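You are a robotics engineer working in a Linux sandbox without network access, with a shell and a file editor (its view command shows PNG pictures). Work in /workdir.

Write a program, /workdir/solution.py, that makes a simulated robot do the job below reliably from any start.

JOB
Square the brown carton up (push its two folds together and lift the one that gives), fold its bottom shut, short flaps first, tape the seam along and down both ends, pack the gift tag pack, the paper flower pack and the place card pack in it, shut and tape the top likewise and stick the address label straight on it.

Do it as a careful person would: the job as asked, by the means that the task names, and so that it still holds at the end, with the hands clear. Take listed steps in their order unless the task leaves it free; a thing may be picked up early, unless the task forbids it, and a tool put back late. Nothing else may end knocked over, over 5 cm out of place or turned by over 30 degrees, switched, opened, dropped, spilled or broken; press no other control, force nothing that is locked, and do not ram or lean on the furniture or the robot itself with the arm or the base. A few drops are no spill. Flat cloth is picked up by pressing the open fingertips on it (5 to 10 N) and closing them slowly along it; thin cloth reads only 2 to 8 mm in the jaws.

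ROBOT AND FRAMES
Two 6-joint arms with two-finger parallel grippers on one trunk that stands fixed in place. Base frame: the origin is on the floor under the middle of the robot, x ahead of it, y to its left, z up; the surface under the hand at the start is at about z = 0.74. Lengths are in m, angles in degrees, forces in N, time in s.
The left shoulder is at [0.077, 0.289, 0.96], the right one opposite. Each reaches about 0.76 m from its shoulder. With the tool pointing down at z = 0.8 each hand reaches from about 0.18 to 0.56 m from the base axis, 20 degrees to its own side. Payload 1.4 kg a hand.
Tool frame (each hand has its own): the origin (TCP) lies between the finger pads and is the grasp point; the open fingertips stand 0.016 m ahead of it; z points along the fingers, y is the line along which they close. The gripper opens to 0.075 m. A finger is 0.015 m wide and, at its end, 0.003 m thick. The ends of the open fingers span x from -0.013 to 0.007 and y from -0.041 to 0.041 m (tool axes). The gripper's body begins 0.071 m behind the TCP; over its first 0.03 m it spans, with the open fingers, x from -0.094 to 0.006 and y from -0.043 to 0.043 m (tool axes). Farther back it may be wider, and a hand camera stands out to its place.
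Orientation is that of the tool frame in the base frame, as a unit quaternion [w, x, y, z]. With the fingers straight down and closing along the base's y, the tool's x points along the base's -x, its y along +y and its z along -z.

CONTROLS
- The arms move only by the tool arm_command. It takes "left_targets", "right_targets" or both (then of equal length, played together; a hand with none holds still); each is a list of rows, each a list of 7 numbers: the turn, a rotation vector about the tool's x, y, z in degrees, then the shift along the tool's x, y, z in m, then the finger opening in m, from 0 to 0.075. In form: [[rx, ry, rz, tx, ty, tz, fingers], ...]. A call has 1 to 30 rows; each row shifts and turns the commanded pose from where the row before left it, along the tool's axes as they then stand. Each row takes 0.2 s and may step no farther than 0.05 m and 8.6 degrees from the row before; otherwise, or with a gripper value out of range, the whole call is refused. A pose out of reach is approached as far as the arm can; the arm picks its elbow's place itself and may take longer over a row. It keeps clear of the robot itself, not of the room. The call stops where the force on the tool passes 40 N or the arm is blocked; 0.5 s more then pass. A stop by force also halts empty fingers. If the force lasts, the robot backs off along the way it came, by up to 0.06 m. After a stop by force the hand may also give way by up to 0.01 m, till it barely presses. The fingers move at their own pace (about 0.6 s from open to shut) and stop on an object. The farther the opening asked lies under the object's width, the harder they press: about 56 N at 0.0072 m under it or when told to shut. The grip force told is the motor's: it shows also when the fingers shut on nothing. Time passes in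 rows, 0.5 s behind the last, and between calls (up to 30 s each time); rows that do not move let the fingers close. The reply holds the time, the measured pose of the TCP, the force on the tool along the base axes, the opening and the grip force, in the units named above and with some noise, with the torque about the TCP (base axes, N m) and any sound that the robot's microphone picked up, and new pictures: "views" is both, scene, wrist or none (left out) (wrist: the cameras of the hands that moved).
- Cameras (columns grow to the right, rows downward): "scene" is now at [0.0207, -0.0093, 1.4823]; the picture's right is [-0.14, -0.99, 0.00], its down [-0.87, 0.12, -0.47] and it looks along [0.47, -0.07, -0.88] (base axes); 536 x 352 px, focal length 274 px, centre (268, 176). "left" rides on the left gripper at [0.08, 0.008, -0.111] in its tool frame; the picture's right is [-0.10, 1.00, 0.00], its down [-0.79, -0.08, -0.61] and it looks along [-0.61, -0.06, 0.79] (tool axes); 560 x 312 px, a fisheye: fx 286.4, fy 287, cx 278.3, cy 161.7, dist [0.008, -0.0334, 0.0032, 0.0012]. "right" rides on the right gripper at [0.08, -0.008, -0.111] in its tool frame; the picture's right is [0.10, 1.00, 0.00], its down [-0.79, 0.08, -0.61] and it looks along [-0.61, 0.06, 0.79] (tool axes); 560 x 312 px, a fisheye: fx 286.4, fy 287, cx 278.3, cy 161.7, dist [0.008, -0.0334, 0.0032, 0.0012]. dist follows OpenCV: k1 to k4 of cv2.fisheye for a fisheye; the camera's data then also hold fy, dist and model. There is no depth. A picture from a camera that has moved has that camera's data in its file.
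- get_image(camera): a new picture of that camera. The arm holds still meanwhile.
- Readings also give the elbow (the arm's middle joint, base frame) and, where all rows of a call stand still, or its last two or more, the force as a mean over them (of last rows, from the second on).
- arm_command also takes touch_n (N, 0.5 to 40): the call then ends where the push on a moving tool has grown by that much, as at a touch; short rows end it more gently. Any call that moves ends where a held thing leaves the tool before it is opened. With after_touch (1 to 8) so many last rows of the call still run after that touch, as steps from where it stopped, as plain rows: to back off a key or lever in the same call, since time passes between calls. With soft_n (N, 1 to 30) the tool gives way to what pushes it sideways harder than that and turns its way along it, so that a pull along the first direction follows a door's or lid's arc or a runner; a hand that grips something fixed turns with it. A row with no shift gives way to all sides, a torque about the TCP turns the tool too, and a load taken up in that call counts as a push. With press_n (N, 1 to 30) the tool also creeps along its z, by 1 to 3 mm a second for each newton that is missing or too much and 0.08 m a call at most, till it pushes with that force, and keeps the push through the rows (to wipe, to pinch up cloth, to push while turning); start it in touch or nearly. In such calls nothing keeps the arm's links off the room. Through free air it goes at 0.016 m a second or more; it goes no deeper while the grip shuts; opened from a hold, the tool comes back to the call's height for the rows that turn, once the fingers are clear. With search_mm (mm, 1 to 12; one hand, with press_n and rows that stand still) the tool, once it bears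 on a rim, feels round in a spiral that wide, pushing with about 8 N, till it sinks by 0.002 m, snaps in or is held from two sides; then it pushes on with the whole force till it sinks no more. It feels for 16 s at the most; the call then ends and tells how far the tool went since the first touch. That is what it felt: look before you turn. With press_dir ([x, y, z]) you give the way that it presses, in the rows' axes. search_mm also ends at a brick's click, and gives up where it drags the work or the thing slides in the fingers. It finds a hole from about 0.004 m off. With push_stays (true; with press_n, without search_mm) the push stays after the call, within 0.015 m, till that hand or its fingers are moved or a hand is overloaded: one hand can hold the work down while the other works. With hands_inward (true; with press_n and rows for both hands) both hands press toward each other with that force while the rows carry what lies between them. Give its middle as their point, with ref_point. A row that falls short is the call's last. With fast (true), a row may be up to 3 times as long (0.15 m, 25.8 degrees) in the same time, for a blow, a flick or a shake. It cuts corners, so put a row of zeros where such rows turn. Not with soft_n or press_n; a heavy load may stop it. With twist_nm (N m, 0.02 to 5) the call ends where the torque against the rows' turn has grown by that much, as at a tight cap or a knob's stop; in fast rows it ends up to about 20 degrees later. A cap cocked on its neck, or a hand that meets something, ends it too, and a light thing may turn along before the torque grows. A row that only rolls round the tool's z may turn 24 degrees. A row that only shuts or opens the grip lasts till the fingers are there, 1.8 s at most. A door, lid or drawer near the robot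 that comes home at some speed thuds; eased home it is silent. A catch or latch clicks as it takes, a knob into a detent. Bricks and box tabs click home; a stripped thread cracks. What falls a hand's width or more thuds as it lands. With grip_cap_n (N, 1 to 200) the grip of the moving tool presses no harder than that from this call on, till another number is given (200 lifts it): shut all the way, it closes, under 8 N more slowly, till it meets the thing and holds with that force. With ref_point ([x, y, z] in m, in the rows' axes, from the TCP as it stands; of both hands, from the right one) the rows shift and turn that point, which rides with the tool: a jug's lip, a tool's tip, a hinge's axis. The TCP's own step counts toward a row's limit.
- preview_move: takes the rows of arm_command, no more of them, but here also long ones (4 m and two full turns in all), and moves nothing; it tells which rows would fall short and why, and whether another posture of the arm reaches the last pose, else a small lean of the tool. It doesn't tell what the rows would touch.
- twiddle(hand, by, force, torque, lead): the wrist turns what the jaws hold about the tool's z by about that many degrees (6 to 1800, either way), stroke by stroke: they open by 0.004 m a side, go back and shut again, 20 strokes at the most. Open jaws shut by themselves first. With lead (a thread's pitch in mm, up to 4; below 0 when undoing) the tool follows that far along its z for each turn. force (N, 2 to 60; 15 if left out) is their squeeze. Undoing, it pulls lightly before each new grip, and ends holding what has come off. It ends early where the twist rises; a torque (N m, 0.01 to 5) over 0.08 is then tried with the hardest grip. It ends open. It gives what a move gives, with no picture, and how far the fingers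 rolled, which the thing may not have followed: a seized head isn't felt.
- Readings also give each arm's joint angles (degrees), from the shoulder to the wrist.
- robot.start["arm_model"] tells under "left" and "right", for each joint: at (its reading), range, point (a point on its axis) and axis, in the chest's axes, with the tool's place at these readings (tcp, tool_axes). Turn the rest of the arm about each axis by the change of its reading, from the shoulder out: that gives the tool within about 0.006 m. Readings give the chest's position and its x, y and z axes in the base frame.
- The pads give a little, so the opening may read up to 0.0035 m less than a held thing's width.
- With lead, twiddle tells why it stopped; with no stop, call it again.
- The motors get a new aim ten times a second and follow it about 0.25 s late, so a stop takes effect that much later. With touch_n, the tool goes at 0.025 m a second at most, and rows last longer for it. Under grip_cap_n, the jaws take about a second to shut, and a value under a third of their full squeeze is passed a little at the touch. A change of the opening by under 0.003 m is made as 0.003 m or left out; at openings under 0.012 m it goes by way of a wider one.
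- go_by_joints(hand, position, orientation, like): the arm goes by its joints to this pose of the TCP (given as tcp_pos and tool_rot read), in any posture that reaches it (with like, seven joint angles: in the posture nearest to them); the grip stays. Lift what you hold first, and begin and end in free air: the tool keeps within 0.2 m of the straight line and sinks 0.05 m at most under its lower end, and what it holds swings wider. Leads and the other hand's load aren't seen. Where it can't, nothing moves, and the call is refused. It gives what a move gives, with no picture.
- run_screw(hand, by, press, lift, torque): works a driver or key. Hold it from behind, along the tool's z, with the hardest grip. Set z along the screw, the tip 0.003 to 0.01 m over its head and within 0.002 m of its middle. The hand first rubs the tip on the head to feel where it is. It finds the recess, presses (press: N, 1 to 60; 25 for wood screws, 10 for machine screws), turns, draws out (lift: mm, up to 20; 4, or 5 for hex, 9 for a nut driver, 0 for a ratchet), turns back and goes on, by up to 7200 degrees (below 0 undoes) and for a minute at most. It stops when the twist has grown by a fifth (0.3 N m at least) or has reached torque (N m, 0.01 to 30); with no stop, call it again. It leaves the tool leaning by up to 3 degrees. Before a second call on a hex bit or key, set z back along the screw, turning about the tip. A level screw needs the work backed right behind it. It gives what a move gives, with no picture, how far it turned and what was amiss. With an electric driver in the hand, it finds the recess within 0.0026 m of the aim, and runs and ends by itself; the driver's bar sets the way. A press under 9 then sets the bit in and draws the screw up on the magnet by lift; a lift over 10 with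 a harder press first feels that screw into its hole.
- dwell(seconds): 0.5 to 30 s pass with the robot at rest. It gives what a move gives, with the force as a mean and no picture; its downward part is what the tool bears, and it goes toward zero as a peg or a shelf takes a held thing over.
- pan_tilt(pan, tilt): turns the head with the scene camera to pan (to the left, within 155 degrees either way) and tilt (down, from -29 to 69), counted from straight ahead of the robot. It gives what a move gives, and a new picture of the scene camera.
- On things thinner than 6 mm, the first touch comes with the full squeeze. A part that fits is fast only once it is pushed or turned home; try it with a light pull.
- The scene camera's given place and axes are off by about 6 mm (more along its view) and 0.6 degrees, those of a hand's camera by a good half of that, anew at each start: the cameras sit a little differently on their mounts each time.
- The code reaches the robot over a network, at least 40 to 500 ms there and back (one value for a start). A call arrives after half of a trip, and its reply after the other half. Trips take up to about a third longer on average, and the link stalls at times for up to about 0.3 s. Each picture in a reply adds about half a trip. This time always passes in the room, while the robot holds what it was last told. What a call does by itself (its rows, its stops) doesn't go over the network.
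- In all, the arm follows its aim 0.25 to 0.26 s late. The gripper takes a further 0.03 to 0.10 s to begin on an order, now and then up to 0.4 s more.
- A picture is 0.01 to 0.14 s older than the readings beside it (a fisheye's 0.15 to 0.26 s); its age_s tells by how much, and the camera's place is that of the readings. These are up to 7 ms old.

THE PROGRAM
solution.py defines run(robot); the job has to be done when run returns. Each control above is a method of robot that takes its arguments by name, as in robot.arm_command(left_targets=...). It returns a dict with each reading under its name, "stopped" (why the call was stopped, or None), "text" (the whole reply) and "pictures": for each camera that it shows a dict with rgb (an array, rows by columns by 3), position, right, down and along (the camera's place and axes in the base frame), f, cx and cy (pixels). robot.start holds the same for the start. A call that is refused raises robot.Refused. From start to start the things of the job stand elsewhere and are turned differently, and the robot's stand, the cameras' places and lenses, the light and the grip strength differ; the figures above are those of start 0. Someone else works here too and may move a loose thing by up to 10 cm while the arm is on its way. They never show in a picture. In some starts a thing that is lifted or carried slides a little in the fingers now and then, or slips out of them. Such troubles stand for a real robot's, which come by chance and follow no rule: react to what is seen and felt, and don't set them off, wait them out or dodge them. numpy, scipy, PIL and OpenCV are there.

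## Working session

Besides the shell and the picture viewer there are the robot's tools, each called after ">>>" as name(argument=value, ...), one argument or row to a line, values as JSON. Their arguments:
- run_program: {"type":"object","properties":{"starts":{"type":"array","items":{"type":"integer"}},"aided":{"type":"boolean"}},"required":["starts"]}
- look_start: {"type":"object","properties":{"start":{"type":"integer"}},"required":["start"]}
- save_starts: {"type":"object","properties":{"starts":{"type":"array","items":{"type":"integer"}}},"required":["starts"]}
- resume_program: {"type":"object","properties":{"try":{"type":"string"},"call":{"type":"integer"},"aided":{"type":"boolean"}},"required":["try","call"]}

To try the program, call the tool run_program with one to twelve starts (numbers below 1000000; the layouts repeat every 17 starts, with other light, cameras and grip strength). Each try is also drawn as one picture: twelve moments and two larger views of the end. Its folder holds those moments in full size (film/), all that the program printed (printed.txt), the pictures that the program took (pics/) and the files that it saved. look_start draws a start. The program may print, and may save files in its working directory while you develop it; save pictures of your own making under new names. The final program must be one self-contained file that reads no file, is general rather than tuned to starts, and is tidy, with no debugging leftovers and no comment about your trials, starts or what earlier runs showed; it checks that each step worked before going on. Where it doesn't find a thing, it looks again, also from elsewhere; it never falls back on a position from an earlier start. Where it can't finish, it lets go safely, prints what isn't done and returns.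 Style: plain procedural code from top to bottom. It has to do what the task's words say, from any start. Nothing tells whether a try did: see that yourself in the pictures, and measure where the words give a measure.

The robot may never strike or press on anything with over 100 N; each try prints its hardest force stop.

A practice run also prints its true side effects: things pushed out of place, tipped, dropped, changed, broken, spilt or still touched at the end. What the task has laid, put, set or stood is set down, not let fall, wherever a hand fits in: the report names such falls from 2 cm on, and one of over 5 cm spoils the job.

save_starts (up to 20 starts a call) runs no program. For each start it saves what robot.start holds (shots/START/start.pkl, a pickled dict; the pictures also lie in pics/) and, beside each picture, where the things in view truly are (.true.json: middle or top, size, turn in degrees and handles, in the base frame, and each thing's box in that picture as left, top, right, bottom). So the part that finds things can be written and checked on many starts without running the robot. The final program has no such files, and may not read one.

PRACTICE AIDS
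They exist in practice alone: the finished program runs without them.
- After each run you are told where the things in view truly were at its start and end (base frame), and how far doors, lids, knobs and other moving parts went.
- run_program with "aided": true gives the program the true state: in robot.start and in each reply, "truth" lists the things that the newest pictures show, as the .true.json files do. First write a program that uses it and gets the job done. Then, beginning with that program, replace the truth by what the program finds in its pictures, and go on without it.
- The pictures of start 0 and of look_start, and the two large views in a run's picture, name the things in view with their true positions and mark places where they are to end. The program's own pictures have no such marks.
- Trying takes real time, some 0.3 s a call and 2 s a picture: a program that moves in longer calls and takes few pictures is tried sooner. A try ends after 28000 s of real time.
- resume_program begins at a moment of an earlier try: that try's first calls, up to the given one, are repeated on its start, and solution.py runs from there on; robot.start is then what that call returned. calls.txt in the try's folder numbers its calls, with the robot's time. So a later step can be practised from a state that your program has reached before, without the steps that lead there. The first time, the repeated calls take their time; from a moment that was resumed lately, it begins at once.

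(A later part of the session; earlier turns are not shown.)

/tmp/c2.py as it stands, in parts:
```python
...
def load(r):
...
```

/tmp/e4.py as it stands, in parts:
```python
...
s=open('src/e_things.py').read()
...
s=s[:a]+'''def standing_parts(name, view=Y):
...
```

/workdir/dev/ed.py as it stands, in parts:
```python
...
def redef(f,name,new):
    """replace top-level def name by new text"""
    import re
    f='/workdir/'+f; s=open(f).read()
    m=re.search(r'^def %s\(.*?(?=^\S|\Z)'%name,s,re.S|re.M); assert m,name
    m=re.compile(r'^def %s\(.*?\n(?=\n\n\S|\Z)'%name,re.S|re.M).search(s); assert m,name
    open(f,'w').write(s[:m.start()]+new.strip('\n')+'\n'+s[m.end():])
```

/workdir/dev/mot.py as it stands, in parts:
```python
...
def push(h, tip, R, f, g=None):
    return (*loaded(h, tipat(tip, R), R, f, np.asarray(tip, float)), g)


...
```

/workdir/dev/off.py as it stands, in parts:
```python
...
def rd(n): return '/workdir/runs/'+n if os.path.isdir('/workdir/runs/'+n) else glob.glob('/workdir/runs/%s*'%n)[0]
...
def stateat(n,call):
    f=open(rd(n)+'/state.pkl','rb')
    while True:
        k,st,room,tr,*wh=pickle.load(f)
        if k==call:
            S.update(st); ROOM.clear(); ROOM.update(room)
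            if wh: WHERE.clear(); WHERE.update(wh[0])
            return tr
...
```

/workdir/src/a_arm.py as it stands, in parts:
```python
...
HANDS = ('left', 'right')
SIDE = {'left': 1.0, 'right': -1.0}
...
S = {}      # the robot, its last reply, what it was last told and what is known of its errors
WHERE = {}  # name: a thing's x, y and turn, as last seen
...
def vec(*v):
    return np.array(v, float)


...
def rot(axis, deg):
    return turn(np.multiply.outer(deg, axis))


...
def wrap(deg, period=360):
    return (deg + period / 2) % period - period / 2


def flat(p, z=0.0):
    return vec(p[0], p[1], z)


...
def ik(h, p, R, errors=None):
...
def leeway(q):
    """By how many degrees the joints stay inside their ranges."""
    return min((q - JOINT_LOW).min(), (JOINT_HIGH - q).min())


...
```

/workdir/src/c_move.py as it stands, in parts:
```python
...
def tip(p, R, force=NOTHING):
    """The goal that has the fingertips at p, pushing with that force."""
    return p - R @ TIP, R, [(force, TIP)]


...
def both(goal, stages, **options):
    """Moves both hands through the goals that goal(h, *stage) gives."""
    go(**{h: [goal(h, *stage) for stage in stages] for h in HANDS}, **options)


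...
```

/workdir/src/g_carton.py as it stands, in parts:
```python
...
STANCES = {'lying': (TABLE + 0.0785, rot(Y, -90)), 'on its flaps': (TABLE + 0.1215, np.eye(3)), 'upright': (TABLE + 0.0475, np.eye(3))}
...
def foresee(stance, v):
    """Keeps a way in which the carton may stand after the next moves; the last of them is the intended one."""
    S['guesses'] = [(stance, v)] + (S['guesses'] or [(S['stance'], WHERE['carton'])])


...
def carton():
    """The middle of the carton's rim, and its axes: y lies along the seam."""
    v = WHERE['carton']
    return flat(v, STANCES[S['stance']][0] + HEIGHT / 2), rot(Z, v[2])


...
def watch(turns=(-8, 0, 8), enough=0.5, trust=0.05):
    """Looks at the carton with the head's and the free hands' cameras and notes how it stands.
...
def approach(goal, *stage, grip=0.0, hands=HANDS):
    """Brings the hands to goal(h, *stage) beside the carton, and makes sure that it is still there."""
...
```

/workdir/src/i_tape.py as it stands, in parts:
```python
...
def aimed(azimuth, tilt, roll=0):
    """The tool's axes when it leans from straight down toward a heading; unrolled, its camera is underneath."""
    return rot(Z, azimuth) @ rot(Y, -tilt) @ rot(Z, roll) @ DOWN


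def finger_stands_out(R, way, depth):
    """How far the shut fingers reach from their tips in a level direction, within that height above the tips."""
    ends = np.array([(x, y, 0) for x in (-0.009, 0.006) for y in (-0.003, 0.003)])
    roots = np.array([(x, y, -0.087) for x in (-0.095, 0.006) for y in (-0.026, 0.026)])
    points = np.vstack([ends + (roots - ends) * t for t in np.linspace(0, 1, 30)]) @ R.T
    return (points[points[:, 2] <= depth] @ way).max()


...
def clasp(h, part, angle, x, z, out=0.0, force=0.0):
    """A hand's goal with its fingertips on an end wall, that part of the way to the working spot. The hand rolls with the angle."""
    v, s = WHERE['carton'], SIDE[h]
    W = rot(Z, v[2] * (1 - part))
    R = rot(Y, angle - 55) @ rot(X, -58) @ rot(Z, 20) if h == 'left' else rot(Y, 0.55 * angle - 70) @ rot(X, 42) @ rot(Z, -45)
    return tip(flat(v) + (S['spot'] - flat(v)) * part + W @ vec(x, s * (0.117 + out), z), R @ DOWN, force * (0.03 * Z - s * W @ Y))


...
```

```bash
cd /workdir && cat src/j_pack.py && cat src/k_run.py && cat dev/off.py && cat dev/ed.py
```

```text
# ---------------------------------------------------------------- packing

FLOOR = 0.008
# Per pack: its place across the carton, its turn, how far the hand leans away from the wall, and the height that it lies on.
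# All of them stay near the middle, where the short flaps pass over them.
BERTHS = {'gift tag pack': (0.036, 90, 16, FLOOR),
          'paper flower pack': (-0.025, 90, -6, FLOOR),
          'place card pack': (-0.022, 0, 0, FLOOR + 0.034)}


def pack_goal(name, v, up=0.0):
    """The right hand's goal at a pack; v is where the pack lies, turned as the hand is."""
    return flat(v, TABLE + PACKS[name][1][2] - 0.003 + up), rot(Z, v[2]) @ DOWN, []


def lifted(name, v):
    """The right hand's goal with a pack above its place; it is drawn toward the robot, so that the arm does not stretch."""
    return pack_goal(name, v - X * 0.015, 0.05)


def best_grip(name, v):
    """How well the right hand takes a pack at a place, and with which turn against it."""
    return max((ease('right', pack_goal(name, v + (0, 0, half), 0.012), 0.07, [name]), half) for half in (0, 180))


def slide(name):
    """Slides a pack under the left fingertips to where the right hand can take it."""
    def worth(to):
        corners = np.vstack([placed(SHAPES[name], start + (to - start) * t)[0][1] for t in np.linspace(0.2, 1, 9)])
        room = min(outside(corners, box).min() for other in ROOM if other != name for box in ROOM[other])
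        return min(12, best_grip(name, to)[0]) + 400 * min(0, room - 0.012) - 15 * np.linalg.norm(to - start)

    def handiness(R):
        eases = [ease('left', tip(flat(v, z), R), opening, [name])
                 for v, z, opening in ((over, 0.85, 0.075), (start, 0.78, 0.02), (to, 0.78, 0.02))]
        return min(15, *eases) - 10 * abs(R[0, 2]) + 15 * R[1, 2]
    start, top = WHERE[name], TABLE + PACKS[name][1][2]
    over = start + X * max(0, 0.24 - start[0])
    nearest = max(0.26, S['table edge'] + 0.018)
    to = max((vec(x, y, start[2]) for x in np.arange(nearest, 0.47, 0.02) for y in np.arange(-0.08, 0.15, 0.01)), key=worth)
    R = max((rot(X, -aside) @ rot(Y, -lean) @ rot(Z, heading) @ DOWN
             for aside in (0, 18, 35) for lean in range(-36, 25, 12) for heading in range(-180, 180, 30)), key=handiness)
    travel(right=AWAY['right'])
    if reach_over('left', name, tip(flat(over, top + 0.075), R)):
        fingers('left', 0.02)
        drag('left', R, flat(WHERE[name], top), flat(to, top))
        note(name, to)
    travel(left=AWAY['left'])


def sight_standing(name, pic):
    """Where a picture shows a pack standing on its side, and how surely."""
    def model(v):
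        return placed(standing_parts(name, (pic['at'] - flat(v)) @ rot(Z, v[2])), v)

    def white_tray(v):
        return white_share([pic], flat(v, TABLE + height) + rot(Z, v[2]) @ Y * thickness / 2, rot(Z, v[2]), (0.022, 0.002))
    _, height, thickness = PACKS[name][1]
    v, sure = sight(model, pic, WHERE[name], 0.11, np.arange(-180, 180, 15))
    return max(v, v + (0, 0, 180), key=white_tray), sure


def topple_pack(name, v):
    """Pushes a pack that stands on its side over onto its tray. The fingertips rise with its face."""
    def goals(R):
        face = flat(v, TABLE + height) - way * (thickness / 3 + finger_stands_out(R, way, 0.016))
        return [tip(face + way * on + Z * up, R) for on, up in ((-0.02, 0.04), (-0.012, -0.013), (0.04, -0.003), (0.02, 0.05))]

    def handiness(h, R):
        return min(10, *(ease(h, goal, 0.0, [name]) for goal in goals(R))) - 200 * finger_stands_out(R, way, 0.03) - 3 * R[2, 2]
    way, (_, height, thickness) = rot(Z, v[2]) @ Y, PACKS[name][1]
    note(name, v, standing_parts(name))
    h, R = max(((h, aimed(azimuth, tilt, roll)) for h in HANDS for azimuth in range(-180, 180, 30) for tilt in (5, 30)
                for roll in (0, 90, -90)), key=lambda choice: handiness(*choice))
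    print('topple', h, v.round(3), round(handiness(h, R), 1))  #dev
    above, before, beyond, back = goals(R)
    travel(**{OTHER[h]: AWAY[OTHER[h]]})
    travel(grip=0.0, **{h: above})
    go(**{h: [before]}, step=0.02)
    go(**{h: [beyond, back]}, step=0.01)
    note(name, v + way * (thickness * 2 / 3 + height / 2))
    travel(**{h: AWAY[h]})


def holds_pack():
    return 0.04 < gap('right') < 0.064


def take_pack(name, half):
    """Tells whether the right hand has taken the pack up."""
    def goal(up):
        return pack_goal(name, WHERE[name] + (0, 0, half), up)
    travel(left=AWAY['left'])
    if not reach_over('right', name, goal(0.08)):
        return False
    go(right=[goal(0.035), goal(0.008), goal(0)], grip=0.072, step=0.02)
    fingers('right', 0.0, hold=4, squeeze=8)
    if not holds_pack():
        fingers('right', 0.075)
        go(right=[goal(0.035)], step=0.02)
        return False
    S['held']['right'] = name
    del ROOM[name]
    go(right=[lifted(name, WHERE[name] + (0, 0, half))], step=0.02)
    return True


def set_back(name):
    """Sets the pack in the right hand down where it was taken from."""
    v = WHERE[name] + (0, 0, best_grip(name, WHERE[name])[1])
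    travel(right=lifted(name, v))
    go(right=[pack_goal(name, v, 0.01), pack_goal(name, v)], step=0.014)
    let_go('right', 0.072)
    note(name, WHERE[name])
    go(right=[pack_goal(name, v, 0.025), lifted(name, v)])


def in_berth(name, up, part=1.0, lean=1.0):
    """The right hand's goal at a pack's place in the carton, or with a part of its way from the middle and of its lean."""
    (rim, W), (x, heading, angle, level) = carton(), BERTHS[name]
    z = TABLE + level + (PACKS[name][1][2] - 0.003) * cos(angle * lean) + 0.028 * sin(abs(angle * lean)) + up
    return flat(rim + W @ X * x * (part if heading else 1), z), W @ rot(Y, -angle * lean) @ rot(Z, -heading) @ DOWN, []


def over_carton(name):
    (rim, W), (x, heading, _, _) = carton(), BERTHS[name]
    return flat(rim + W @ X * (0 if heading else x), TABLE + 0.173 + PACKS[name][1][2]), W @ rot(Y, -15) @ rot(Z, -heading) @ DOWN, []


def put_in(name):
    """Sets the pack in the right hand down in the carton."""
    level = BERTHS[name][3]
    travel(right=over_carton(name))
    go(right=[in_berth(name, 0.075 - level, 0.3, 0.7), in_berth(name, 0.012)], step=0.025)
    go(right=[in_berth(name, 0)], step=0.008)
    print('set %.0f' % (1000 * (pose('right')[0] - in_berth(name, 0)[0])[2]), end=' ')  #dev
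    if not holds_pack():
        raise Trouble('the %s has left the fingers' % name)
    del WHERE[name]
    let_go('right', 0.066)
    p, R, _ = in_berth(name, 0)
    go(right=[(p - 0.031 * R[:, 2], R, []), in_berth(name, 0.08 - level, 0.3, 0.7), over_carton(name)], step=0.025)


def in_carton(v):
    return outside(flat(v, 0.79), ROOM['carton'][0]) < 0


def find_slipped(name):
    """Looks for a pack that has left the fingers: in the carton, where it may stay, and then on the table."""
    v, sure = sight(model_of(name, BERTHS[name][3]), look_from('right', over_carton(name)), WHERE['carton'][:3], 0.08, every_turn(name))
    if not (sure and in_carton(v)):
        find_again(name)
        v = WHERE[name]
    if in_carton(v):
        del WHERE[name]
        ROOM.pop(name, None)


def pack(name):
    if name in WHERE and name not in ROOM:
        find_slipped(name)
    for needed in (2, 2, -1, -4, -7, -7, -7, -7):
        if name not in WHERE:
            return
        well, half = best_grip(name, WHERE[name])
        if well < needed:
            slide(name)
        elif take_pack(name, half):
            put_in(name)
            packed(name)  #dev
    raise Trouble('the %s cannot be taken' % name)


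# ---------------------------------------------------------------- the label

def pinching(heading, slope):
    """The left hand's axes when it holds the label by one end, and that points toward a heading."""
    return rot(Z, heading) @ rot(Y, slope) @ rot(Z, S['skew']) @ frame(X, Y)


def at_feeder(back, up=0.0):
    v = WHERE['feeder']
    return tip(flat(v, 0.815 + up) - rot(Z, v[2]) @ X * (0.068 + back), pinching(v[2], 30))


def white_share(pics, middle, axes, half):
    """How much of a level patch the pictures show white."""
    points = middle + (np.stack(np.meshgrid(*[np.linspace(-1, 1, 9)] * 2, [0]), -1).reshape(-1, 3) * (*half, 0)) @ axes.T
    return max(np.mean(sample(colour_map(pic, 'white'), project(pic, points)) > 0) for pic in pics)


def take_label():
    for _ in range(4):
        for S['skew'] in (0, -10, -20, -30):
            if leeway(ik('left', *at_feeder(0)[:2])) > 12:
                break
        views = viewpoints('left', flat(WHERE['feeder'], 0.81), 0.2, 0.28, 40)
        view = views[np.linalg.norm(views - ik('left', *at_feeder(0.05, 0.03)[:2]), axis=1).argmin()]
        if reach_over('left', 'feeder', (*fk('left', view), [])):
            travel(grip=0.03, left=at_feeder(0.052, 0.03))
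            go(left=[at_feeder(0)], step=0.015)
            fingers('left', 0.0)
            S['held']['left'] = 'label'
            go(left=[at_feeder(0.02, 0.01), at_feeder(0.05, 0.04)], step=0.01)
            go(left=[at_feeder(0.06, 0.09)], step=0.02)
            return
    raise Trouble('the label cannot be taken')


def label_back():
    travel(left=at_feeder(0.03, 0.05))
    go(left=[at_feeder(0, 0.02), at_feeder(0, 0.003)], step=0.01)
    let_go('left', 0.02)
    go(left=[at_feeder(0.052, 0.03)], step=0.015)


def label_shows():
    pics = watch()
    rim, W = carton()
    print('label %.2f' % white_share(pics, rim + W @ vec(-0.031, 0, 0.003), W, (0.022, 0.04)), end=' ')  #dev
    return white_share(pics, rim + W @ vec(-0.031, 0, 0.003), W, (0.022, 0.04)) > 0.4


def stick_label():
    """Lays the label on the near half of the top, its free end first, and presses it on."""
    def holder(y, up):
        rim, W = carton()
        return tip(rim + W @ vec(-0.031, y, 0.004 + up), pinching(WHERE['carton'][2] - 90, 20))

    def presser(y, up, down=0.0):
        rim, W = carton()
        return tip(rim + W @ vec(-0.031, y, 0.004 + up), W @ rot(X, 8) @ rot(Z, -90) @ DOWN, -Z * down)

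    def dabs(*places):
        go(right=[goal for y in places for goal in (presser(y, 0.008), presser(y, 0, 1), presser(y, 0, 9), presser(y, 0.008))], step=0.012)
    if not S['held']['left'] and not label_shows():
        take_label()
    approach(lambda h: presser(-0.1, 0.05), grip=0.036, hands=['right'])
    laying = S['held']['left']
    if laying:
        travel(left=holder(0.03, 0.075))
        feeder = rot(Z, WHERE['feeder'][2])
        if white_share([look('scene')], flat(WHERE['feeder'], 0.815) - feeder @ X * 0.022, feeder, (0.025, 0.02)) > 0.4:
            let_go('left', 0.03)
            raise Trouble('the label has stayed on the feeder')
        go(left=[holder(0.03, 0.032), holder(0.0335, 0.016), holder(0.035, 0.006)], step=0.008)
    go(right=[presser(-0.04, 0.025)], step=0.02)
    S['held']['left'] = None
    dabs(-0.04, -0.02)
    go(right=[presser(0, 0.008), presser(0, 0, 1), presser(0, 0, 6), presser(0, 0, 11)], step=0.012)
    if laying:
        fingers('left', 0.012)
        go(left=[holder(0.065, 0.006), holder(0.1, 0.03), holder(0.17, 0.06)], step=0.01)
    go(right=[presser(0, 0.008)], step=0.012)
    dabs(0.02, 0.04)
    go(right=[presser(0.02, 0.06)], step=0.02)
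    if not label_shows():
        raise Trouble('the label does not show on the carton')


# ---------------------------------------------------------------- the job

TAPING = [('taping one half of the %s', tape_right_half), ('turning the carton round for the %s', half_turn),
          ('taping the other half of the %s', tape_right_half)]
JOB = [('finding the things', calibrate),
       ('finding the packs', find_packs),
       ('laying the tape gun ready', park_gun),
       ('easing the creases', ease_creases),
       ('squaring the carton', square),
       ('standing it bottom up', stand_up),
       ('folding the bottom shut', fold_shut),
       *((words % 'bottom', step) for words, step in TAPING),
       ('tipping the carton over', tip_over),
       ('standing it on its bottom', stand_up),
       ('spreading the top flaps', open_up),
       *(('packing the ' + name, pack, name) for name in PACKS),
       ('looking the packed carton over', watch),
       ('folding the top shut', fold_shut),
       *((words % 'top', step) for words, step in TAPING),
       ('sticking the label on', stick_label),
       ('putting the tape gun back', put_gun_back)]


def clear_hands():
    """After a trouble: draws the hands back from whatever they are near, and sets down what the right one still holds."""
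    aim_as_told()
    play({'right': S['told']['right'][None]}, hold=7)
    if gap('right') < 0.015:
        if S['held']['right'] == 'gun':
            ROOM['gun'] = [(flat(pose('right')[0], TABLE) + X * 0.1, np.eye(3), vec(0.2, 0.2, 0.09))]
        S['held']['right'] = None
    for h in HANDS:
        if not S['held'][h]:
            fingers(h, max(S['grip'][h], 0.015))
        p, R = pose(h)
        if S['held'][h] != 'gun' and room_gap(h, joints(h)) < 0.03:
            go(**{h: [(p - R[:, 2] * 0.04 + Z * 0.04, R, [])]}, step=0.015)
    if S['held']['right'] == 'gun':
        at, axes = roller()
        if axes[2, 2] < 0.7:
            aside = vec(at[0], min(at[1], S['parking'][1] + 0.04), at[2] + 0.06)
            go(right=[gun_goal(at + vec(0, -0.01, 0.06), axes), gun_goal(aside, axes)], step=0.02)
            swing_gun(*lying(S['parking'], 0.045))
        lay_gun(S['parking'])
    elif S['held']['right']:
        set_back(S['held']['right'])


def insist(words, step, *arguments):
    """Does a step. After a trouble it finds out how things stand and takes the step up again. Tells whether it worked."""
    for S['attempt'] in range(4):
        try:
            if S['attempt']:
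                clear_hands()
                if 'carton' in WHERE:
                    travel(**AWAY)
                    watch(turns=(-30, -15, 0, 15, 30), enough=0.7, trust=0)
            step(*arguments)
            done(words)  #dev
            return True
        except Trouble as trouble:
            print('Trouble in %s: %s' % (words, trouble))
            troubled()  #dev
    return False


def withdraw():
    clear_hands()
    if S['held']['left']:
        label_back()
    travel(grip=0.075, **AWAY)


def run(robot):
    begin(robot)
    steps = list(JOB)
    while steps and insist(*steps[0]):
        steps.pop(0)
    WHERE.pop('carton', None)
    insist('taking the hands away', withdraw)
    print('Not done: ' + '; '.join(step[0] for step in steps) + '.' if steps else 'The job is done.')
import json, glob, pickle, os, time
for _f in sorted(glob.glob('/workdir/src/?_*.py')): exec(compile(open(_f).read(),_f,'exec'))
from PIL import Image
np.set_printoptions(precision=4, suppress=True, linewidth=200)
def reset():
    S.clear(); ROOM.clear(); WHERE.clear()
    S.update(errors=dict.fromkeys(HANDS,AS_READ), held=dict.fromkeys(HANDS), guesses=[], colours={}, mount={c: np.zeros(6) for c in ('scene',)+HANDS}, grip=dict.fromkeys(HANDS,0.075), sounds=[]); S['gun stance']='flat'; S['pack stances']=dict.fromkeys(PACKS,'flat')
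reset()
def rd(n): return '/workdir/runs/'+n if os.path.isdir('/workdir/runs/'+n) else glob.glob('/workdir/runs/%s*'%n)[0]
def readlog(n):
    f=open(rd(n)+'/log.pkl','rb'); L=[]
    while True:
        try: L.append(pickle.load(f))
        except EOFError: break
    for a,b in zip(L,L[1:]): b['reply']={**{k:v for k,v in a['reply'].items() if k!='truth'},**b['reply']}
    files={}
    for g in sorted(glob.glob(rd(n)+'/pics/*.png')):
        b=os.path.basename(g)
        if not b.startswith('000_'): files.setdefault(b[:-4].split('_')[1],[]).append(g)
    for c in files:
        E=[e for e in L if c in e['pics']]
        for e,g in zip(E[::-1],files[c][::-1]): e['pics'][c]['file']=g
    return L
def picof(e,c=None):
    c=c or list(e['pics'])[0]
    p=dict(e['pics'][c]); p['rgb']=np.asarray(Image.open(p['file']).convert('RGB'))
    return develop(c,dict(e['reply'],pictures={c:p}))
def truth(e): return {t['name']:t for t in e['reply'].get('truth',[])}
def stateat(n,call):
    f=open(rd(n)+'/state.pkl','rb')
    while True:
        k,st,room,tr,*wh=pickle.load(f)
        if k==call:
            S.update(st); ROOM.clear(); ROOM.update(room)
            if wh: WHERE.clear(); WHERE.update(wh[0])
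            return tr
def save(im,n='a'): Image.fromarray(np.ascontiguousarray(im)).save('/workdir/pics/%s.png'%n)
def overlay(pic,parts,sc=1,edges=None,col=(0,255,0)):
    im=cv2.resize(pic['rgb'],None,fx=sc,fy=sc,interpolation=cv2.INTER_CUBIC).copy()
    t=np.linspace(0,1,9)[:,None]
    for _,c in parts:
        for a,b in rim_edges(pic,c):
            px=(np.clip(project(pic,c[a]*t+c[b]*(1-t)),-2000,2000)+0.5)*sc-0.5
            cv2.polylines(im,[np.round(px*8).astype(np.int32)],False,col,1,cv2.LINE_AA,3)
    if edges is not None:
        for p in edges[2]: cv2.circle(im,tuple(np.round((p+0.5)*sc-0.5).astype(int).tolist()),1,(255,0,255),-1)
    return im
def tile(ims,cols):
    h=max(i.shape[0] for i in ims); w=max(i.shape[1] for i in ims)
    M=np.zeros((h*((len(ims)+cols-1)//cols),w*cols,3),np.uint8)
    for k,i in enumerate(ims): M[k//cols*h:k//cols*h+i.shape[0],k%cols*w:k%cols*w+i.shape[1]]=i if i.ndim==3 else i[...,None]
    return M
if os.path.exists('/workdir/pics/a.png'): os.remove('/workdir/pics/a.png')
if os.path.exists('/workdir/dev/lay.pkl'): LAY=pickle.load(open('/workdir/dev/lay.pkl','rb'))
def heard(reply):
    return [w.strip() for line in reply['text'].split('\n') if line.startswith('heard:') for w in line[6:].split(',')]
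def sub(f,a,b):
    f='/workdir/'+f
    s=open(f).read(); assert s.count(a)==1,(f,s.count(a),a); open(f,'w').write(s.replace(a,b))
def redef(f,name,new):
    """replace top-level def name by new text"""
    import re
    f='/workdir/'+f; s=open(f).read()
    m=re.search(r'^def %s\(.*?(?=^\S|\Z)'%name,s,re.S|re.M); assert m,name
    m=re.compile(r'^def %s\(.*?\n(?=\n\n\S|\Z)'%name,re.S|re.M).search(s); assert m,name
    open(f,'w').write(s[:m.start()]+new.strip('\n')+'\n'+s[m.end():])
```

```bash
cd /workdir && cat src/c_move.py src/g_carton.py && grep -n "def leeway" -A8 src/b_plan.py src/a_arm.py; grep -n "def ease" -A10 src/b_plan.py
```

```text
# ---------------------------------------------------------------- moving

def call(control, **arguments):
    try:
        S['reply'] = {**S['reply'], **getattr(S['robot'], control)(**arguments)}
    except S['robot'].Refused as refusal:
        raise Trouble(str(refusal))
    return S['reply']


def joints(h, reply=None):
    reply = reply or S['reply']
    w, x, y, z = reply[h + '_tool_rot']
    return ik(h, vec(*reply[h + '_tcp_pos']), Rotation.from_quat([x, y, z, w]).as_matrix(), AS_READ)


def pose(h):
    """Where the tool is."""
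    return fk(h, joints(h))


def gap(h):
    return S['reply'][h + '_finger_gap']


def lag(h, q):
    """How far the tool is from where these joint angles put it, in cm or in pairs of degrees."""
    (p, R), (P, Q) = pose(h), fk(h, q)
    return max(100 * np.linalg.norm(P - p), np.linalg.norm(rotvec(R.T @ Q)) / 2)


def take_as_told(h):
    S['told'][h] = joints(h)
    S['aim'][h] = (*pose(h), [])


def restate(h):
    """Rows are steps from the commanded pose. This sets that pose outright."""
    p, R = fk(h, S['told'][h], AS_READ)
    call('go_by_joints', hand=h, position=p.tolist(), orientation=np.roll(Rotation.from_matrix(R).as_quat(), 1).tolist(),
         like=S['reply'][h + '_joint angles'])


def anchor(h):
    if lag(h, S['told'][h]) > 1:
        take_as_told(h)
        restate(h)


def after_stop(why, rows):
    """A stop drops the orders of both hands, so they are given again.

    It is no trouble if a soft arm counts as blocked though it has come to its last row."""
    arrived = 'blocked' in why and 'row %d ' % rows in why and all(lag(h, S['told'][h]) < 6 for h in HANDS if h in why)
    if not arrived:
        for h in HANDS:
            take_as_told(h)
    for h in HANDS[::-1]:
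        restate(h)
    print('B' if arrived else '', end='')  #dev
    if not arrived:
        raise Trouble(why)


def unhurried(ways):
    """Adds rows where a step is too long, and where an elbow is near the stretch: there the arm has to go slowly."""
    ways = {h: np.vstack([S['told'][h], way]) for h, way in ways.items()}
    strain = np.max([np.abs(np.diff(2.4 / np.sin(np.radians(np.maximum(way[:, 2] - 14, 14) / 2)))) for way in ways.values()]
                    + [strides(h, way, 0.0495, 8.5) for h, way in ways.items()], 0)
    at = np.concatenate([k + np.arange(1, n + 1) / n for k, n in enumerate(strain.astype(int) + 1)])
    return {h: np.column_stack([np.interp(at, range(len(way)), joint) for joint in way.T]) for h, way in ways.items()}


def play(ways, grips=None, hold=0, **options):
    """Sends joint angles as rows, the same number for each hand."""
    ways = {h: np.vstack([way, *[way[-1:]] * hold]) for h, way in unhurried(ways).items()}
    S['grip'].update(grips or {})
    for first in range(0, max(len(way) for way in ways.values()), 30):
        for h, way in ways.items():
            p, R = fk(h, np.vstack([S['told'][h], way[first:first + 30]]), AS_READ)
            back = np.swapaxes(R[:-1], 1, 2)
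            options[h + '_targets'] = np.column_stack([rotvec(back @ R[1:]), np.einsum('nij,nj->ni', back, np.diff(p, axis=0)),
                                                       np.full(len(back), S['grip'][h])]).tolist()
        reply = call('arm_command', **options)
        S['sounds'] += heard(reply)  #dev
        S['told'].update({h: way[:first + 30][-1] for h, way in ways.items()})
        if reply['stopped'] or ('out of reach' in reply['text'] and any(lag(h, S['told'][h]) > 3 for h in ways)):
            after_stop(reply['stopped'] or 'a move is out of reach', len(back))


def within_reach(h, p, R, pivot, low=JOINT_LOW, high=JOINT_HIGH):
    """Joint angles inside their ranges for a pose; where need be, the tool leans about the pivot."""
    def wrong(q):
        P, Q = fk(h, q)
        return np.r_[(P + Q @ pivot - p - R @ pivot) * 3000, rotvec(R.T @ Q)]
    q = ik(h, p, R)
    if np.all((low <= q) & (q <= high)):
        return q
    return least_squares(wrong, np.clip(q, low + 0.1, high - 0.1), bounds=(low, high), xtol=1e-5, ftol=1e-5).x


def order_for(h, p, R, loads):
    """The joint angles to ask for, so that the tool stands at p and R and exerts the loads (force, point in its own axes)."""
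    def bend(q):
        P, Q = fk(h, q)
        return np.degrees(joint_torques(h, q, [(f, P + Q @ at) for f, at in loads]) / JOINT_STIFFNESS)
    first = bend(np.clip(ik(h, p, R), JOINT_LOW, JOINT_HIGH))
    q = within_reach(h, p, R, loads[0][1] if loads else NOTHING, JOINT_LOW - np.minimum(first, 0), JOINT_HIGH - np.maximum(first, 0))
    return np.clip(q + bend(q), JOINT_LOW - 1, JOINT_HIGH + 1)


def tip(p, R, force=NOTHING):
    """The goal that has the fingertips at p, pushing with that force."""
    return p - R @ TIP, R, [(force, TIP)]


def go(step=0.03, grip=None, hold=0, **ways):
    """Moves the hands in straight lines through their lists of (p, R, loads)."""
    orders = {h: [] for h in ways}
    for k in range(max(len(way) for way in ways.values())):
        ends = {h: (S['aim'][h], way[min(k, len(way) - 1)]) for h, way in ways.items()}
        count = max(1, math.ceil(max(np.linalg.norm(b[0] - a[0]) for a, b in ends.values()) / step - 1e-6))
        while True:
            part = {}
            for h, (a, b) in ends.items():
                v = rotvec(a[1].T @ b[1])
                part[h] = [order_for(h, a[0] + (b[0] - a[0]) * t, a[1] @ turn(v * t),
                                     [(f * (1 - t), at) for f, at in a[2]] + [(f * t, at) for f, at in b[2]])
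                           for t in np.arange(1, count + 1) / count]
            worst = max(strides(h, [(orders[h] or [S['told'][h]])[-1]] + part[h], 0.048, min(8.3, 420 * step)).max() for h in ways)
            if worst <= 1:
                break
            if count > 80:
                raise Trouble('a move is out of reach')
            count = max(count + 1, math.ceil(count * worst))
        for h in ways:
            orders[h] += part[h]
            S['aim'][h] = ends[h][1]
    play({h: np.array(orders[h]) for h in ways}, None if grip is None else dict.fromkeys(ways, grip), hold)


def fingers(h, opening, hold=2, squeeze=200):
    play({h: S['told'][h][None]}, {h: opening}, hold, grip_cap_n=squeeze)


def let_go(h, opening):
    S['held'][h] = None
    fingers(h, opening)


def travel(grip=None, but=(), **goals):
    """Takes the hands through free air to their (p, R, loads), together where they can."""
    for h in goals:
        anchor(h)
    now, end = dict(S['told']), {h: order_for(h, *goal) for h, goal in goals.items()}
    plans = []
    if len(goals) == 2:
        ways = {h: free_way(h, now[h], end[h], but=but) for h in HANDS}
        if all(way is not None for way in ways.values()):
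            count = max(len(way) for way in ways.values())
            ways = {h: way[np.minimum(np.arange(count), len(way) - 1)] for h, way in ways.items()}
            if lack(arm_gap(ways), 0.05).max() < 0.012:
                plans = [ways]
    for order in (list(goals), list(goals)[::-1]):
        if not plans:
            stands = dict(now)
            for h in order:
                plans.append({h: free_way(h, now[h], end[h], stands[OTHER[h]], but)})
                stands[h] = end[h]
            if any(way is None for ways in plans for way in ways.values()):
                plans = []
    if not plans:
        raise Trouble('no free way for the hand')
    for ways in plans:
        play({h: way[1:] for h, way in ways.items()}, None if grip is None else dict.fromkeys(ways, grip))
        S['aim'].update({h: goals[h] for h in ways})


def aim_as_told():
    S['aim'] = {h: (*fk(h, S['told'][h]), []) for h in HANDS}


def both(goal, stages, **options):
    """Moves both hands through the goals that goal(h, *stage) gives."""
    go(**{h: [goal(h, *stage) for stage in stages] for h in HANDS}, **options)


def drag(h, R, start, end):
    """Slides a thing over the table under the fingertips, which press on a point of its top."""
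    pull = 3 * unit(end - start + 1e-6 * X)
    go(**{h: [tip(start + Z * 0.012, R)]}, step=0.02)
    go(**{h: [tip(start, R, -Z * down) for down in (0, 5, 11)]}, step=0.007)
    go(**{h: [tip(start + (end - start) * t, R, pull - Z * 11) for t in (0.05, 1)]}, step=0.016)
    go(**{h: [tip(end + Z * 0.003, R, pull / 2), tip(end + Z * 0.05, R)]}, step=0.02)


def fingertips(h):
    p, R = pose(h)
    return p + R @ TIP


def begin(robot):
    for known in (S, WHERE, ROOM):
        known.clear()
    S.update(robot=robot, reply=robot.start, told={}, aim={}, colours={}, guesses=[], errors=dict.fromkeys(HANDS, AS_READ))
    S.update(held=dict.fromkeys(HANDS), mount=dict.fromkeys(('scene',) + HANDS, np.zeros(6)))
    S['grip'], S['gun stance'] = {h: min(gap(h), 0.075) for h in HANDS}, 'flat'
    S['sounds'] = []  #dev
    for h in HANDS:
        take_as_told(h)


# ---------------------------------------------------------------- the carton, once it is squared

LENGTH, WIDTH, HEIGHT, FLAP = 0.224, 0.154, 0.091, 0.076
STANCES = {'lying': (TABLE + 0.0785, rot(Y, -90)), 'on its flaps': (TABLE + 0.1215, np.eye(3)), 'upright': (TABLE + 0.0475, np.eye(3))}
LONG, SHORT = slice(4, 6), slice(6, 8)


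def carton_parts(v):
    """The numbers are x, y, turn and shear, then how far the upper and any lower flaps (far, near, left, right) lean inward."""
    height, axes = STANCES[S['stance']]
    across = rot(Z, v[3]) @ X
    height -= (S['stance'] == 'lying') * (1 - cos(v[3])) * WIDTH / 2
    parts = [block(NOTHING, vec(WIDTH + 0.003, LENGTH + 0.003, HEIGHT), np.column_stack([across, Y, Z]))]
    for k, angle in enumerate(v[4:]):
        up, short = (Z, -Z)[k // 4], k // 2 % 2
        hinge, along, size = ((across * WIDTH / 2, Y, LENGTH - 0.01), (Y * LENGTH / 2, across, WIDTH - 0.008))[short]
        hinge = hinge * (1, -1)[k % 2]
        way = up * cos(angle) - unit(hinge - along * (hinge @ along)) * sin(angle)
        parts.append(block(hinge + up * (HEIGHT / 2 - 0.003 * short) + way * FLAP / 2, vec(size, FLAP, 0.003),
                           np.column_stack([along, way, np.cross(along, way)])))
    return [('brown', corners @ axes.T + Z * height) for corners in parts]


def carton_model(v):
    return placed(carton_parts(v), v)


def note_carton(v):
    note('carton', v, carton_parts(v))


def foresee(stance, v):
    """Keeps a way in which the carton may stand after the next moves; the last of them is the intended one."""
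    S['guesses'] = [(stance, v)] + (S['guesses'] or [(S['stance'], WHERE['carton'])])


def foresee_flaps(pair, angle):
    v = WHERE['carton'].copy()
    v[pair] = angle
    foresee(S['stance'], v)


def carton():
    """The middle of the carton's rim, and its axes: y lies along the seam."""
    v = WHERE['carton']
    return flat(v, STANCES[S['stance']][0] + HEIGHT / 2), rot(Z, v[2])


def lookout(h):
    """A pose from which the hand's camera sees the carton from the hand's own side."""
    target = flat(WHERE['carton'], STANCES[S['stance']][0] + 0.03)
    poses = []
    for azimuth, tilt, distance in ((60, 55, 0.34), (45, 58, 0.34), (75, 55, 0.34), (60, 45, 0.32), (35, 50, 0.32), (90, 50, 0.32)):
        sight = rot(Z, -SIDE[h] * azimuth) @ rot(Y, -tilt) @ DOWN
        R = sight @ rot(Y, 25)
        poses.append((target - sight[:, 2] * distance - R @ CAMERA, R, []))
    return max(poses, key=lambda goal: min(3, leeway(ik(h, *goal[:2])), room_gap(h, ik(h, *goal[:2]), 0.075) * 100))


def carton_fits(pics, guesses, turns):
    """Lays the carton on the pictures in one guessed way after another. Gives the share that fits, the stance and the numbers."""
    for S['stance'], guess in guesses:
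        spread = np.r_[0.01, 0.01, 5, 2, np.full(len(guess) - 4, 5)]
        for pic, reach in zip([None] + pics, (0, 0.13, 0.04, 0.04)):
            start = guess if pic is None else search(pic, carton_model, guess, reach, turns)[0]
            v, share = fit(pics, carton_model, start, spread, (12, 12, 8, 5, 3, 3))
            yield share, S['stance'], v


def watch(turns=(-8, 0, 8), enough=0.5, trust=0.05):
    """Looks at the carton with the head's and the free hands' cameras and notes how it stands.

    Where the pictures hardly decide, the way that was intended counts for a little more."""
    hands = [h for h in HANDS if not S['held'][h]]
    for _ in range(3):
        guesses = S['guesses'] or [(S['stance'], WHERE['carton'])]
        S['stance'], expected = guesses[0]
        note_carton(expected)
        travel(grip=0.075, **{h: lookout(h) for h in hands})
        pics, fits = [look(camera) for camera in ['scene'] + hands], []
        for found in carton_fits(pics, guesses, turns):
            fits.append(found)
            if found[0] > enough:
                break
        share, S['stance'], v = fits[np.argmax([found[0] + trust * (k <= len(pics)) for k, found in enumerate(fits)])]
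        S['seen'] = ('carton', len(fits), round(float(share), 2))  #dev
        note_carton(v)
        if share <= 0.36:
            travel(**AWAY)
            pic = look('scene')
            fits = [(*search(pic, carton_model, guess, 0.16, np.arange(-90, 90, 10)), S['stance']) for S['stance'], guess in guesses]
            v, _, S['stance'] = max(fits, key=lambda found: found[1])
            note_carton(v)
        elif np.linalg.norm(v[:2] - expected[:2]) < 0.06:
            S['guesses'] = []
            return pics
        S['guesses'] = [(S['stance'], v)] + guesses
    raise Trouble('the carton does not look as it should')


def has_moved(name, model):
    """Tells from a picture of the scene whether a thing has left its place, and notes the new one."""
    pic = look('scene')
    here = search(pic, model, WHERE[name], 0.003, (0,))[1]
    v, match = search(pic, model, WHERE[name], 0.13, (-20, -10, 0, 10, 20))
    S['seen'] = (name, round(float(here), 2), round(float(match), 2))  #dev
    if match < here + 0.04 or np.linalg.norm(v[:2] - WHERE[name][:2]) < 0.009:
        return False
    note(name, v, carton_parts(v) if name == 'carton' else None)
    return True


def approach(goal, *stage, grip=0.0, hands=HANDS):
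    """Brings the hands to goal(h, *stage) beside the carton, and makes sure that it is still there."""
    confirmed = False
    for _ in range(4):
        before = WHERE['carton']
        travel(grip=grip, **{h: goal(h, *stage) for h in hands})
        if confirmed or not has_moved('carton', carton_model):
            return
        note_carton(before)
        watch()
        confirmed = np.linalg.norm(WHERE['carton'][:2] - before[:2]) < 0.008
    raise Trouble('the carton does not stay in its place')


def working_spot(y=-0.17, wanted=0.155):
    """Where the carton can be worked on, near this y and with its middle about that far from the other things."""
    spots = np.array([(x, y, 0.76) for x in np.arange(0.41, 0.451, 0.01) for y in np.arange(-0.26, -0.165, 0.01)])
    room = np.min([outside(spots, box) for name in (*PACKS, 'feeder') for box in ROOM.get(name, ())], 0)
    usual = vec(0.43 + 0.15 * (WHERE['carton'][0] - 0.43), y, 0.76)
    return flat(spots[np.argmax(3 * np.minimum(room, wanted) - np.linalg.norm((spots - usual) * (2, 1, 1), axis=1))])
src/a_arm.py:135:def leeway(q):
src/a_arm.py-136-    """By how many degrees the joints stay inside their ranges."""
src/a_arm.py-137-    return min((q - JOINT_LOW).min(), (JOINT_HIGH - q).min())
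src/a_arm.py-138-
src/a_arm.py-139-
src/a_arm.py-140-def joint_torques(h, q, loads):
src/a_arm.py-141-    """What the joints must give for the hand to exert these forces at these points."""
src/a_arm.py-142-    (shoulder, upper), (elbow, fore), (wrist, bent), (_, R) = links(h, q)
src/a_arm.py-143-    s, across = SIDE[h], upper[:, 1]
50:def ease(h, goal, opening, but=()):
51-    """How well a hand gets to a goal: the least of its joints' leeway (degrees) and its room (mm)."""
52-    q = ik(h, *goal[:2])
53-    return leeway(q) if leeway(q) < 0 else min(leeway(q), 1000 * room_gap(h, q, opening, but) + 6)
54-
55-
56-def strides(h, way, shift, angle):
57-    """The steps between the joint angles of a way, as multiples of the shift or the angle that is allowed."""
58-    p, R = fk(h, way, AS_READ)
59-    turns = rotvec(np.swapaxes(R[:-1], 1, 2) @ R[1:])
60-    return np.maximum(np.linalg.norm(np.diff(p, axis=0), axis=1) / shift, np.linalg.norm(turns, axis=1) / angle)
```

```bash
cd /workdir && cat runs/106_start216/printed.txt | tail -20; cat runs/106_start214/printed.txt | tail; grep -h -o "depth [0-9.]*" runs/10[0-2]_*/printed.txt | sort | uniq -c; cat dev/mk.sh; cat dev/dry.py | head -60
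```

```text
Trouble in folding the top shut: stopped in row 7 (right hand): the force on the tool passed its limit at 46 N (the readings are from after the stop); the commanded pose is now the measured one
Trouble in folding the top shut: stopped in row 7 (right hand): the force on the tool passed its limit at 51 N (the readings are from after the stop); the commanded pose is now the measured one
Trouble in folding the top shut: stopped in row 6 (right hand): the force on the tool passed its limit at 47 N (the readings are from after the stop); the commanded pose is now the measured one
Trouble in folding the top shut: stopped in row 7 (right hand): the force on the tool passed its limit at 44 N (the readings are from after the stop); the commanded pose is now the measured one
Not done: folding the top shut; taping one half of the top; turning the carton round for the top; taping the other half of the top; sticking the label on; putting the tape gun back.
Trouble in turning the carton round for the bottom: a move is out of reach
Trouble in turning the carton round for the bottom: a move is out of reach
Trouble in turning the carton round for the bottom: a move is out of reach
Trouble in turning the carton round for the bottom: a move is out of reach
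Not done: turning the carton round for the bottom; taping the other half of the bottom; tipping the carton over; standing it on its bottom; spreading the top flaps; packing the gift tag pack; packing the paper flower pack; packing the place card pack; looking the packed carton over; folding the top shut; taping one half of the top; turning the carton round for the top; taping the other half of the top; sticking the label on; putting the tape gun back.
      1 depth 0.048
      7 depth 0.050
     10 depth 0.051
     17 depth 0.052
     11 depth 0.053
#!/bin/bash
# mk.sh [X.py] [RUNDIR CALL]: dev build; mk.sh final: clean build
cd /workdir
if [ "$1" = final ]; then cat src/?_*.py | grep -v "#dev$" > solution.py; python3 -m py_compile solution.py && date; exit; fi
cat src/?_*.py dev/y_dev.py dev/diag.py dev/common.py > solution.py; [ -n "$1" ] && [ "$1" != - ] && cat dev/$1 >> solution.py
python3 - "$2" "$3" >> solution.py <<'PY'
import sys,glob,pickle,base64
if sys.argv[1]:
    call=int(sys.argv[2])
    f=open(glob.glob('/workdir/runs/%s*'%sys.argv[1])[0]+'/state.pkl','rb'); st=None
    while True:
        try: n,*s=pickle.load(f)
        except EOFError: break
        if n==call: st=s
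    assert st is not None
    print('\nRESUME_CALL=%d\nRESUME=%r'%(call,base64.b64encode(pickle.dumps(st))))
else: print('\nRESUME_CALL=0\nRESUME=None')
PY
cat dev/z_dev.py >> solution.py; python3 -m py_compile solution.py && date
# dry run: mock robot, no vision. usage: exec this, then dry(k, fn)
exec(open('/workdir/dev/off.py').read())
import sys
class Mock:
    def __init__(s,k):
        s.start=pickle.load(open('/workdir/shots/%d/start.pkl'%k,'rb')); s.t=0; s.n=0
        s.P={h:fk(h,joints(h,s.start),AS_READ) for h in HANDS}; s.g=dict.fromkeys(HANDS,0.075)
    def rep(s):
        r={'stopped':None,'text':'','t':s.t}; s.n+=1
        for h in HANDS:
            x,y,z,w=Rotation.from_matrix(s.P[h][1]).as_quat()
            r.update({h+'_tcp_pos':s.P[h][0],h+'_tool_rot':[w,x,y,z],h+'_finger_gap':max(s.g[h],MOCKGAP.get(h,0.002)),h+'_ft_force':[0,0,0],h+'_gripper_force':50})
        return r
    def arm_command(s,**kw):
        for h in HANDS:
            rows=kw.get(h+'_targets',[])
            assert len(rows)<=30
            for r in rows:
                r=np.array(r); assert np.linalg.norm(r[:3])<=8.6 and np.linalg.norm(r[3:6])<=0.05 and 0<=r[6]<=0.075,r
                p,R=s.P[h]; s.P[h]=(p+R@r[3:6],R@turn(r[:3])); s.g[h]=r[6]
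            if rows: n=len(rows)
        s.t+=0.2*n+0.8
        return s.rep()
    def dwell(s,seconds): s.t+=seconds+0.3; return s.rep()
    def get_image(s,camera): s.t+=0.45; return s.rep()
MOCKGAP={}; STAT={}
def who():
    fr=sys._getframe(2)
    while fr.f_code.co_name in ('go','both','travel','approach','<dictcomp>','<listcomp>','<genexpr>','play','fingers','order_for','_play','_order','within_reach'): fr=fr.f_back
    return fr.f_code.co_name
def stat(key,v):
    d=STAT.setdefault(key,{}); 
    if K not in d or v[0]<d[K][0]: d[K]=v
_order0,_play0=order_for,play
def order_for(h,p,R,loads):
    return _order0(h,p,R,loads)
_reach0=within_reach
def within_reach(h,p,R,pivot,low=JOINT_LOW,high=JOINT_HIGH):
    q=_reach0(h,p,R,pivot,low,high); m=np.minimum(q-low,high-q); j=m.argmin(); P,Q=fk(h,q); e=np.linalg.norm(P+Q@pivot-p-R@pivot)*1000
    stat((who(),h,'lee'),(-round(float(np.linalg.norm(rotvec(R.T@Q)))),'J%d%s%s'%(j+1,'-' if q[j]-low[j]<high[j]-q[j] else '+','!%d'%e if e>2 else '')))
    return q
def play(ways,grips=None,hold=0,**o):
    w=who()
    for h,way in ways.items():
        m,r=balls(h,way,(grips or {}).get(h)); m,r=m[:,3:],r[3:]
        for name in ROOM:
            if 'carton' not in name and not (name in DRYBUT.get(w,())): d=np.min([outside(m,b)-r for b in ROOM[name]],0).min(0); stat((w,h,'room'),(round(1000*float(d.min())),name[:4]+str(d.argmin()+3)))
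        d=(outside(m,ROBOT_PLATE)-r).min(0); stat((w,h,'room'),(round(1000*float(d.min())),'plate%d'%(d.argmin()+3)))
    n=len(way); stat((w,'both','arms'),(round(1000*float(arm_gap({h:ways.get(h,np.tile(S['told'][h],(n,1))) for h in HANDS}).min())),''))
    return _play0(ways,grips,hold,**o)
DRYBUT={}
def look(c): call('get_image',camera=c)
def locate(*a): return True
def has_moved(*a): look('scene'); return False
def watch(*a,**k):
    travel(grip=0.075, **{h: lookout(h) for h in HANDS}); [look(c) for c in 'abc']
GUNS={10:(0.52,-0.64,5),11:(0.54,-0.56,0),14:(0.49,-0.58,10),15:(0.36,-0.41,0),16:(0.48,-0.55,25)}
def dry(k,fn):
    global K
    K=k; reset(); T=LAY[k]; begin(Mock(k))
```

```bash
cd /workdir && cat > /tmp/e1.py <<'EOF'
exec(open('/workdir/dev/ed.py').read())
redef('src/i_tape.py','push_round','''
def pushing(h, push, t, out=0.0, up=0.0):
    """A hand's goal that part of the way through a push: the left hand's contact, that wall's normal and the wanted heading."""
    (contact, normal, wanted), (rim, _), s = push, carton(), SIDE[h]
    W = rot(Z, WHERE['carton'][2] + wrap(wanted - WHERE['carton'][2], 360) * t)
    outward = W @ normal * s
    R = aimed(-62, 48) if h == 'left' else aimed(65, 40)
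    at = rim + flat(S['spot'] - rim) * t + W @ contact * s + Z * (up - 0.02)
    return tip(at + outward * (finger_stands_out(R, -outward, 0.022) + out), R)


def push_leeway(push):
    return min(leeway(ik(h, *pushing(h, push, 0, 0.016, up)[:2])) for h in HANDS for up in (0, 0.05))


def push_round(push):
    """Turns the carton to the wanted heading with two fingertips on opposite walls, and brings it to the working spot."""
    approach(pushing, push, 0, 0.016, 0.05)
    for t in (0.33, 0.67, 1):
        v = WHERE['carton']
        foresee(S['stance'], np.r_[v[:2] + (S['spot'][:2] - v[:2]) * t, v[2] + wrap(push[2] - v[2]) * t, v[3:]])
    both(pushing, [(push, 0, 0.016), (push, 0)], step=0.015)
    both(pushing, [(push, t) for t in np.linspace(0.1, 1, 10)], step=0.018)
    both(pushing, [(push, 1, 0.018), (push, 1, 0.022, 0.065)], step=0.02)
    watch(turns=(-16, -8, 0, 8, 16))
''')
EOF
python3 /tmp/e1.py; cat > /tmp/t1.py <<'EOF'
exec(open('/workdir/dev/off.py').read())
import pickle
def states(n):
    f=open(rd(n)+'/state.pkl','rb'); out=[]
    while True:
        try: out.append(pickle.load(f))
        except EOFError: return out
st=states('102_start129')
k=[s[0] for s in st if s[1].get('stance')=='on its flaps'][-3]
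stateat('102_start129',k); print(k,S['spot'],WHERE['carton'])
base=WHERE['carton'].copy()
def cl():
    z = STANCES[S['stance']][0] + 0.015
    return min(leeway(ik(h,*clasp(h,0,45,0,z+up,out)[:2])) for h in HANDS for up,out in ((0.05,0.035),(0,0.012)))
for xy in ((0.43,-0.17),(0.43,-0.24),(0.455,-0.21),(0.479,-0.262),(0.48,-0.17),(0.39,-0.17),(0.39,-0.26),(0.52,-0.2)):
    print(xy)
    for hd in (-80,-60,-40,-20,0,20,39,60,80):
        WHERE['carton']=np.r_[xy,hd,base[3:]]; side=math.copysign(1,hd)
        print('  %4d long %5.0f end %5.0f clasp %5.0f half %5.0f'%(hd,push_leeway((vec(-0.079*side,0.082,0),-X*side,0)),push_leeway((vec(0.052*side,0.114,0),Y,0)),cl(),push_leeway((vec(-0.079,0.082,0),-X,-102))))
EOF
python3 /tmp/t1.py; grep -n "PACKS *=" -A4 src/*.py; grep -h "folding the top shut\|folding the bottom" runs/102_*/printed.txt | head -8
```

```text
224 [ 0.425 -0.26   0.   ] [ 0.4494 -0.2455  3.0933 -2.634  90.1027 90.4406 87.6952 86.6883 -0.4964  4.0159  1.6011  2.3783]
(0.43, -0.17)
   -80 long   -66 end     2 clasp   -38 half    29
   -60 long   -61 end    28 clasp   -11 half    27
   -40 long   -50 end    26 clasp    28 half    27
   -20 long   -30 end    24 clasp    28 half    25
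     0 long    24 end    26 clasp    29 half    24
    20 long    22 end    24 clasp    30 half    22
    39 long    19 end    24 clasp    32 half    19
    60 long    25 end    23 clasp    36 half    25
    80 long    15 end    21 clasp    37 half    15
(0.43, -0.24)
   -80 long   -96 end   -35 clasp   -56 half    17
   -60 long   -88 end    16 clasp   -33 half    16
   -40 long   -75 end    14 clasp    14 half    15
   -20 long   -54 end    13 clasp    27 half    14
     0 long    13 end    14 clasp    27 half    13
    20 long    15 end    13 clasp    28 half    15
    39 long    18 end    12 clasp    29 half    18
    60 long     6 end    11 clasp    32 half     6
    80 long   -41 end     9 clasp    33 half   -41
(0.455, -0.21)
   -80 long   -92 end   -37 clasp   -60 half    23
   -60 long   -86 end    16 clasp   -39 half    21
   -40 long   -74 end    20 clasp     3 half    19
   -20 long   -54 end    17 clasp    27 half    16
     0 long    13 end    20 clasp    28 half    13
    20 long    -2 end    17 clasp    29 half    -2
    39 long    -2 end    15 clasp    31 half    -2
    60 long    12 end    12 clasp    34 half    12
    80 long   -31 end    -6 clasp    37 half   -31
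(0.479, -0.262)
   -80 long  -122 end   -64 clasp   -86 half    -9
   -60 long  -115 end   -32 clasp   -64 half    11
   -40 long  -103 end    11 clasp   -37 half     7
   -20 long   -82 end     6 clasp    14 half    -1
     0 long   -28 end    11 clasp    26 half   -28
    20 long   -33 end     6 clasp    27 half   -33
    39 long   -31 end     1 clasp    20 half   -31
    60 long   -33 end   -24 clasp    16 half   -33
    80 long   -62 end   -37 clasp    20 half   -62
(0.48, -0.17)
   -80 long   -85 end   -37 clasp   -64 half    29
   -60 long   -81 end    14 clasp   -45 half    26
   -40 long   -71 end    26 clasp   -21 half    23
   -20 long   -53 end    22 clasp    29 half    18
     0 long    -2 end    26 clasp    30 half    -2
    20 long   -27 end    22 clasp    31 half   -27
    39 long   -29 end    19 clasp    33 half   -29
    60 long   -23 end    12 clasp    36 half   -23
    80 long    -8 end   -26 clasp    34 half    -8
(0.39, -0.17)
   -80 long   -52 end    26 clasp    -6 half    27
   -60 long   -45 end    24 clasp    15 half    27
   -40 long   -33 end    24 clasp    26 half    28
   -20 long     4 end    25 clasp    27 half    28
     0 long    29 end    24 clasp    28 half    29
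    20 long    31 end    24 clasp    29 half    31
    39 long    35 end    26 clasp    32 half    35
    60 long    40 end    27 clasp    35 half    40
    80 long    24 end    28 clasp    34 half    24
(0.39, -0.26)
   -80 long   -93 end   -26 clasp   -42 half    12
   -60 long   -83 end     9 clasp   -15 half    12
   -40 long   -68 end    10 clasp    16 half    13
   -20 long   -45 end    10 clasp    17 half    14
     0 long    16 end     9 clasp    21 half    16
    20 long    20 end    10 clasp    27 half    20
    39 long    26 end    11 clasp    28 half    26
    60 long    -4 end    12 clasp    30 half    -4
    80 long   -45 end    14 clasp    30 half   -45
(0.52, -0.2)
   -80 long  -112 end   -64 clasp   -91 half    -7
   -60 long  -108 end   -33 clasp   -72 half    18
   -40 long   -99 end    17 clasp   -47 half    12
   -20 long   -80 end    13 clasp   -10 half   -22
     0 long   -40 end    15 clasp    29 half   -40
    20 long   -49 end    13 clasp    30 half   -49
    39 long   -50 end     4 clasp    19 half   -50
    60 long   -43 end   -33 clasp     7 half   -43
    80 long   -42 end   -49 clasp     4 half   -42
src/e_things.py:5:PACKS = {'gift tag pack': ('pink', vec(0.092, 0.056, 0.024)),
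src/e_things.py-6-         'paper flower pack': ('green', vec(0.08, 0.056, 0.034)),
src/e_things.py-7-         'place card pack': ('blue', vec(0.096, 0.054, 0.03))}
src/e_things.py-8-GUN_HEIGHT = 0.769
src/e_things.py-9-# The gun's frame begins at its roller. Its place on the table is that of its middle, which is in line with the handle.
#368 taki thud Not done: packing the place card pack; looking the packed carton over; folding the top shut; taping one half of the top; turning the carton round for the top; taping the other half of the top; sticking the label on; putting the tape gun back.
```

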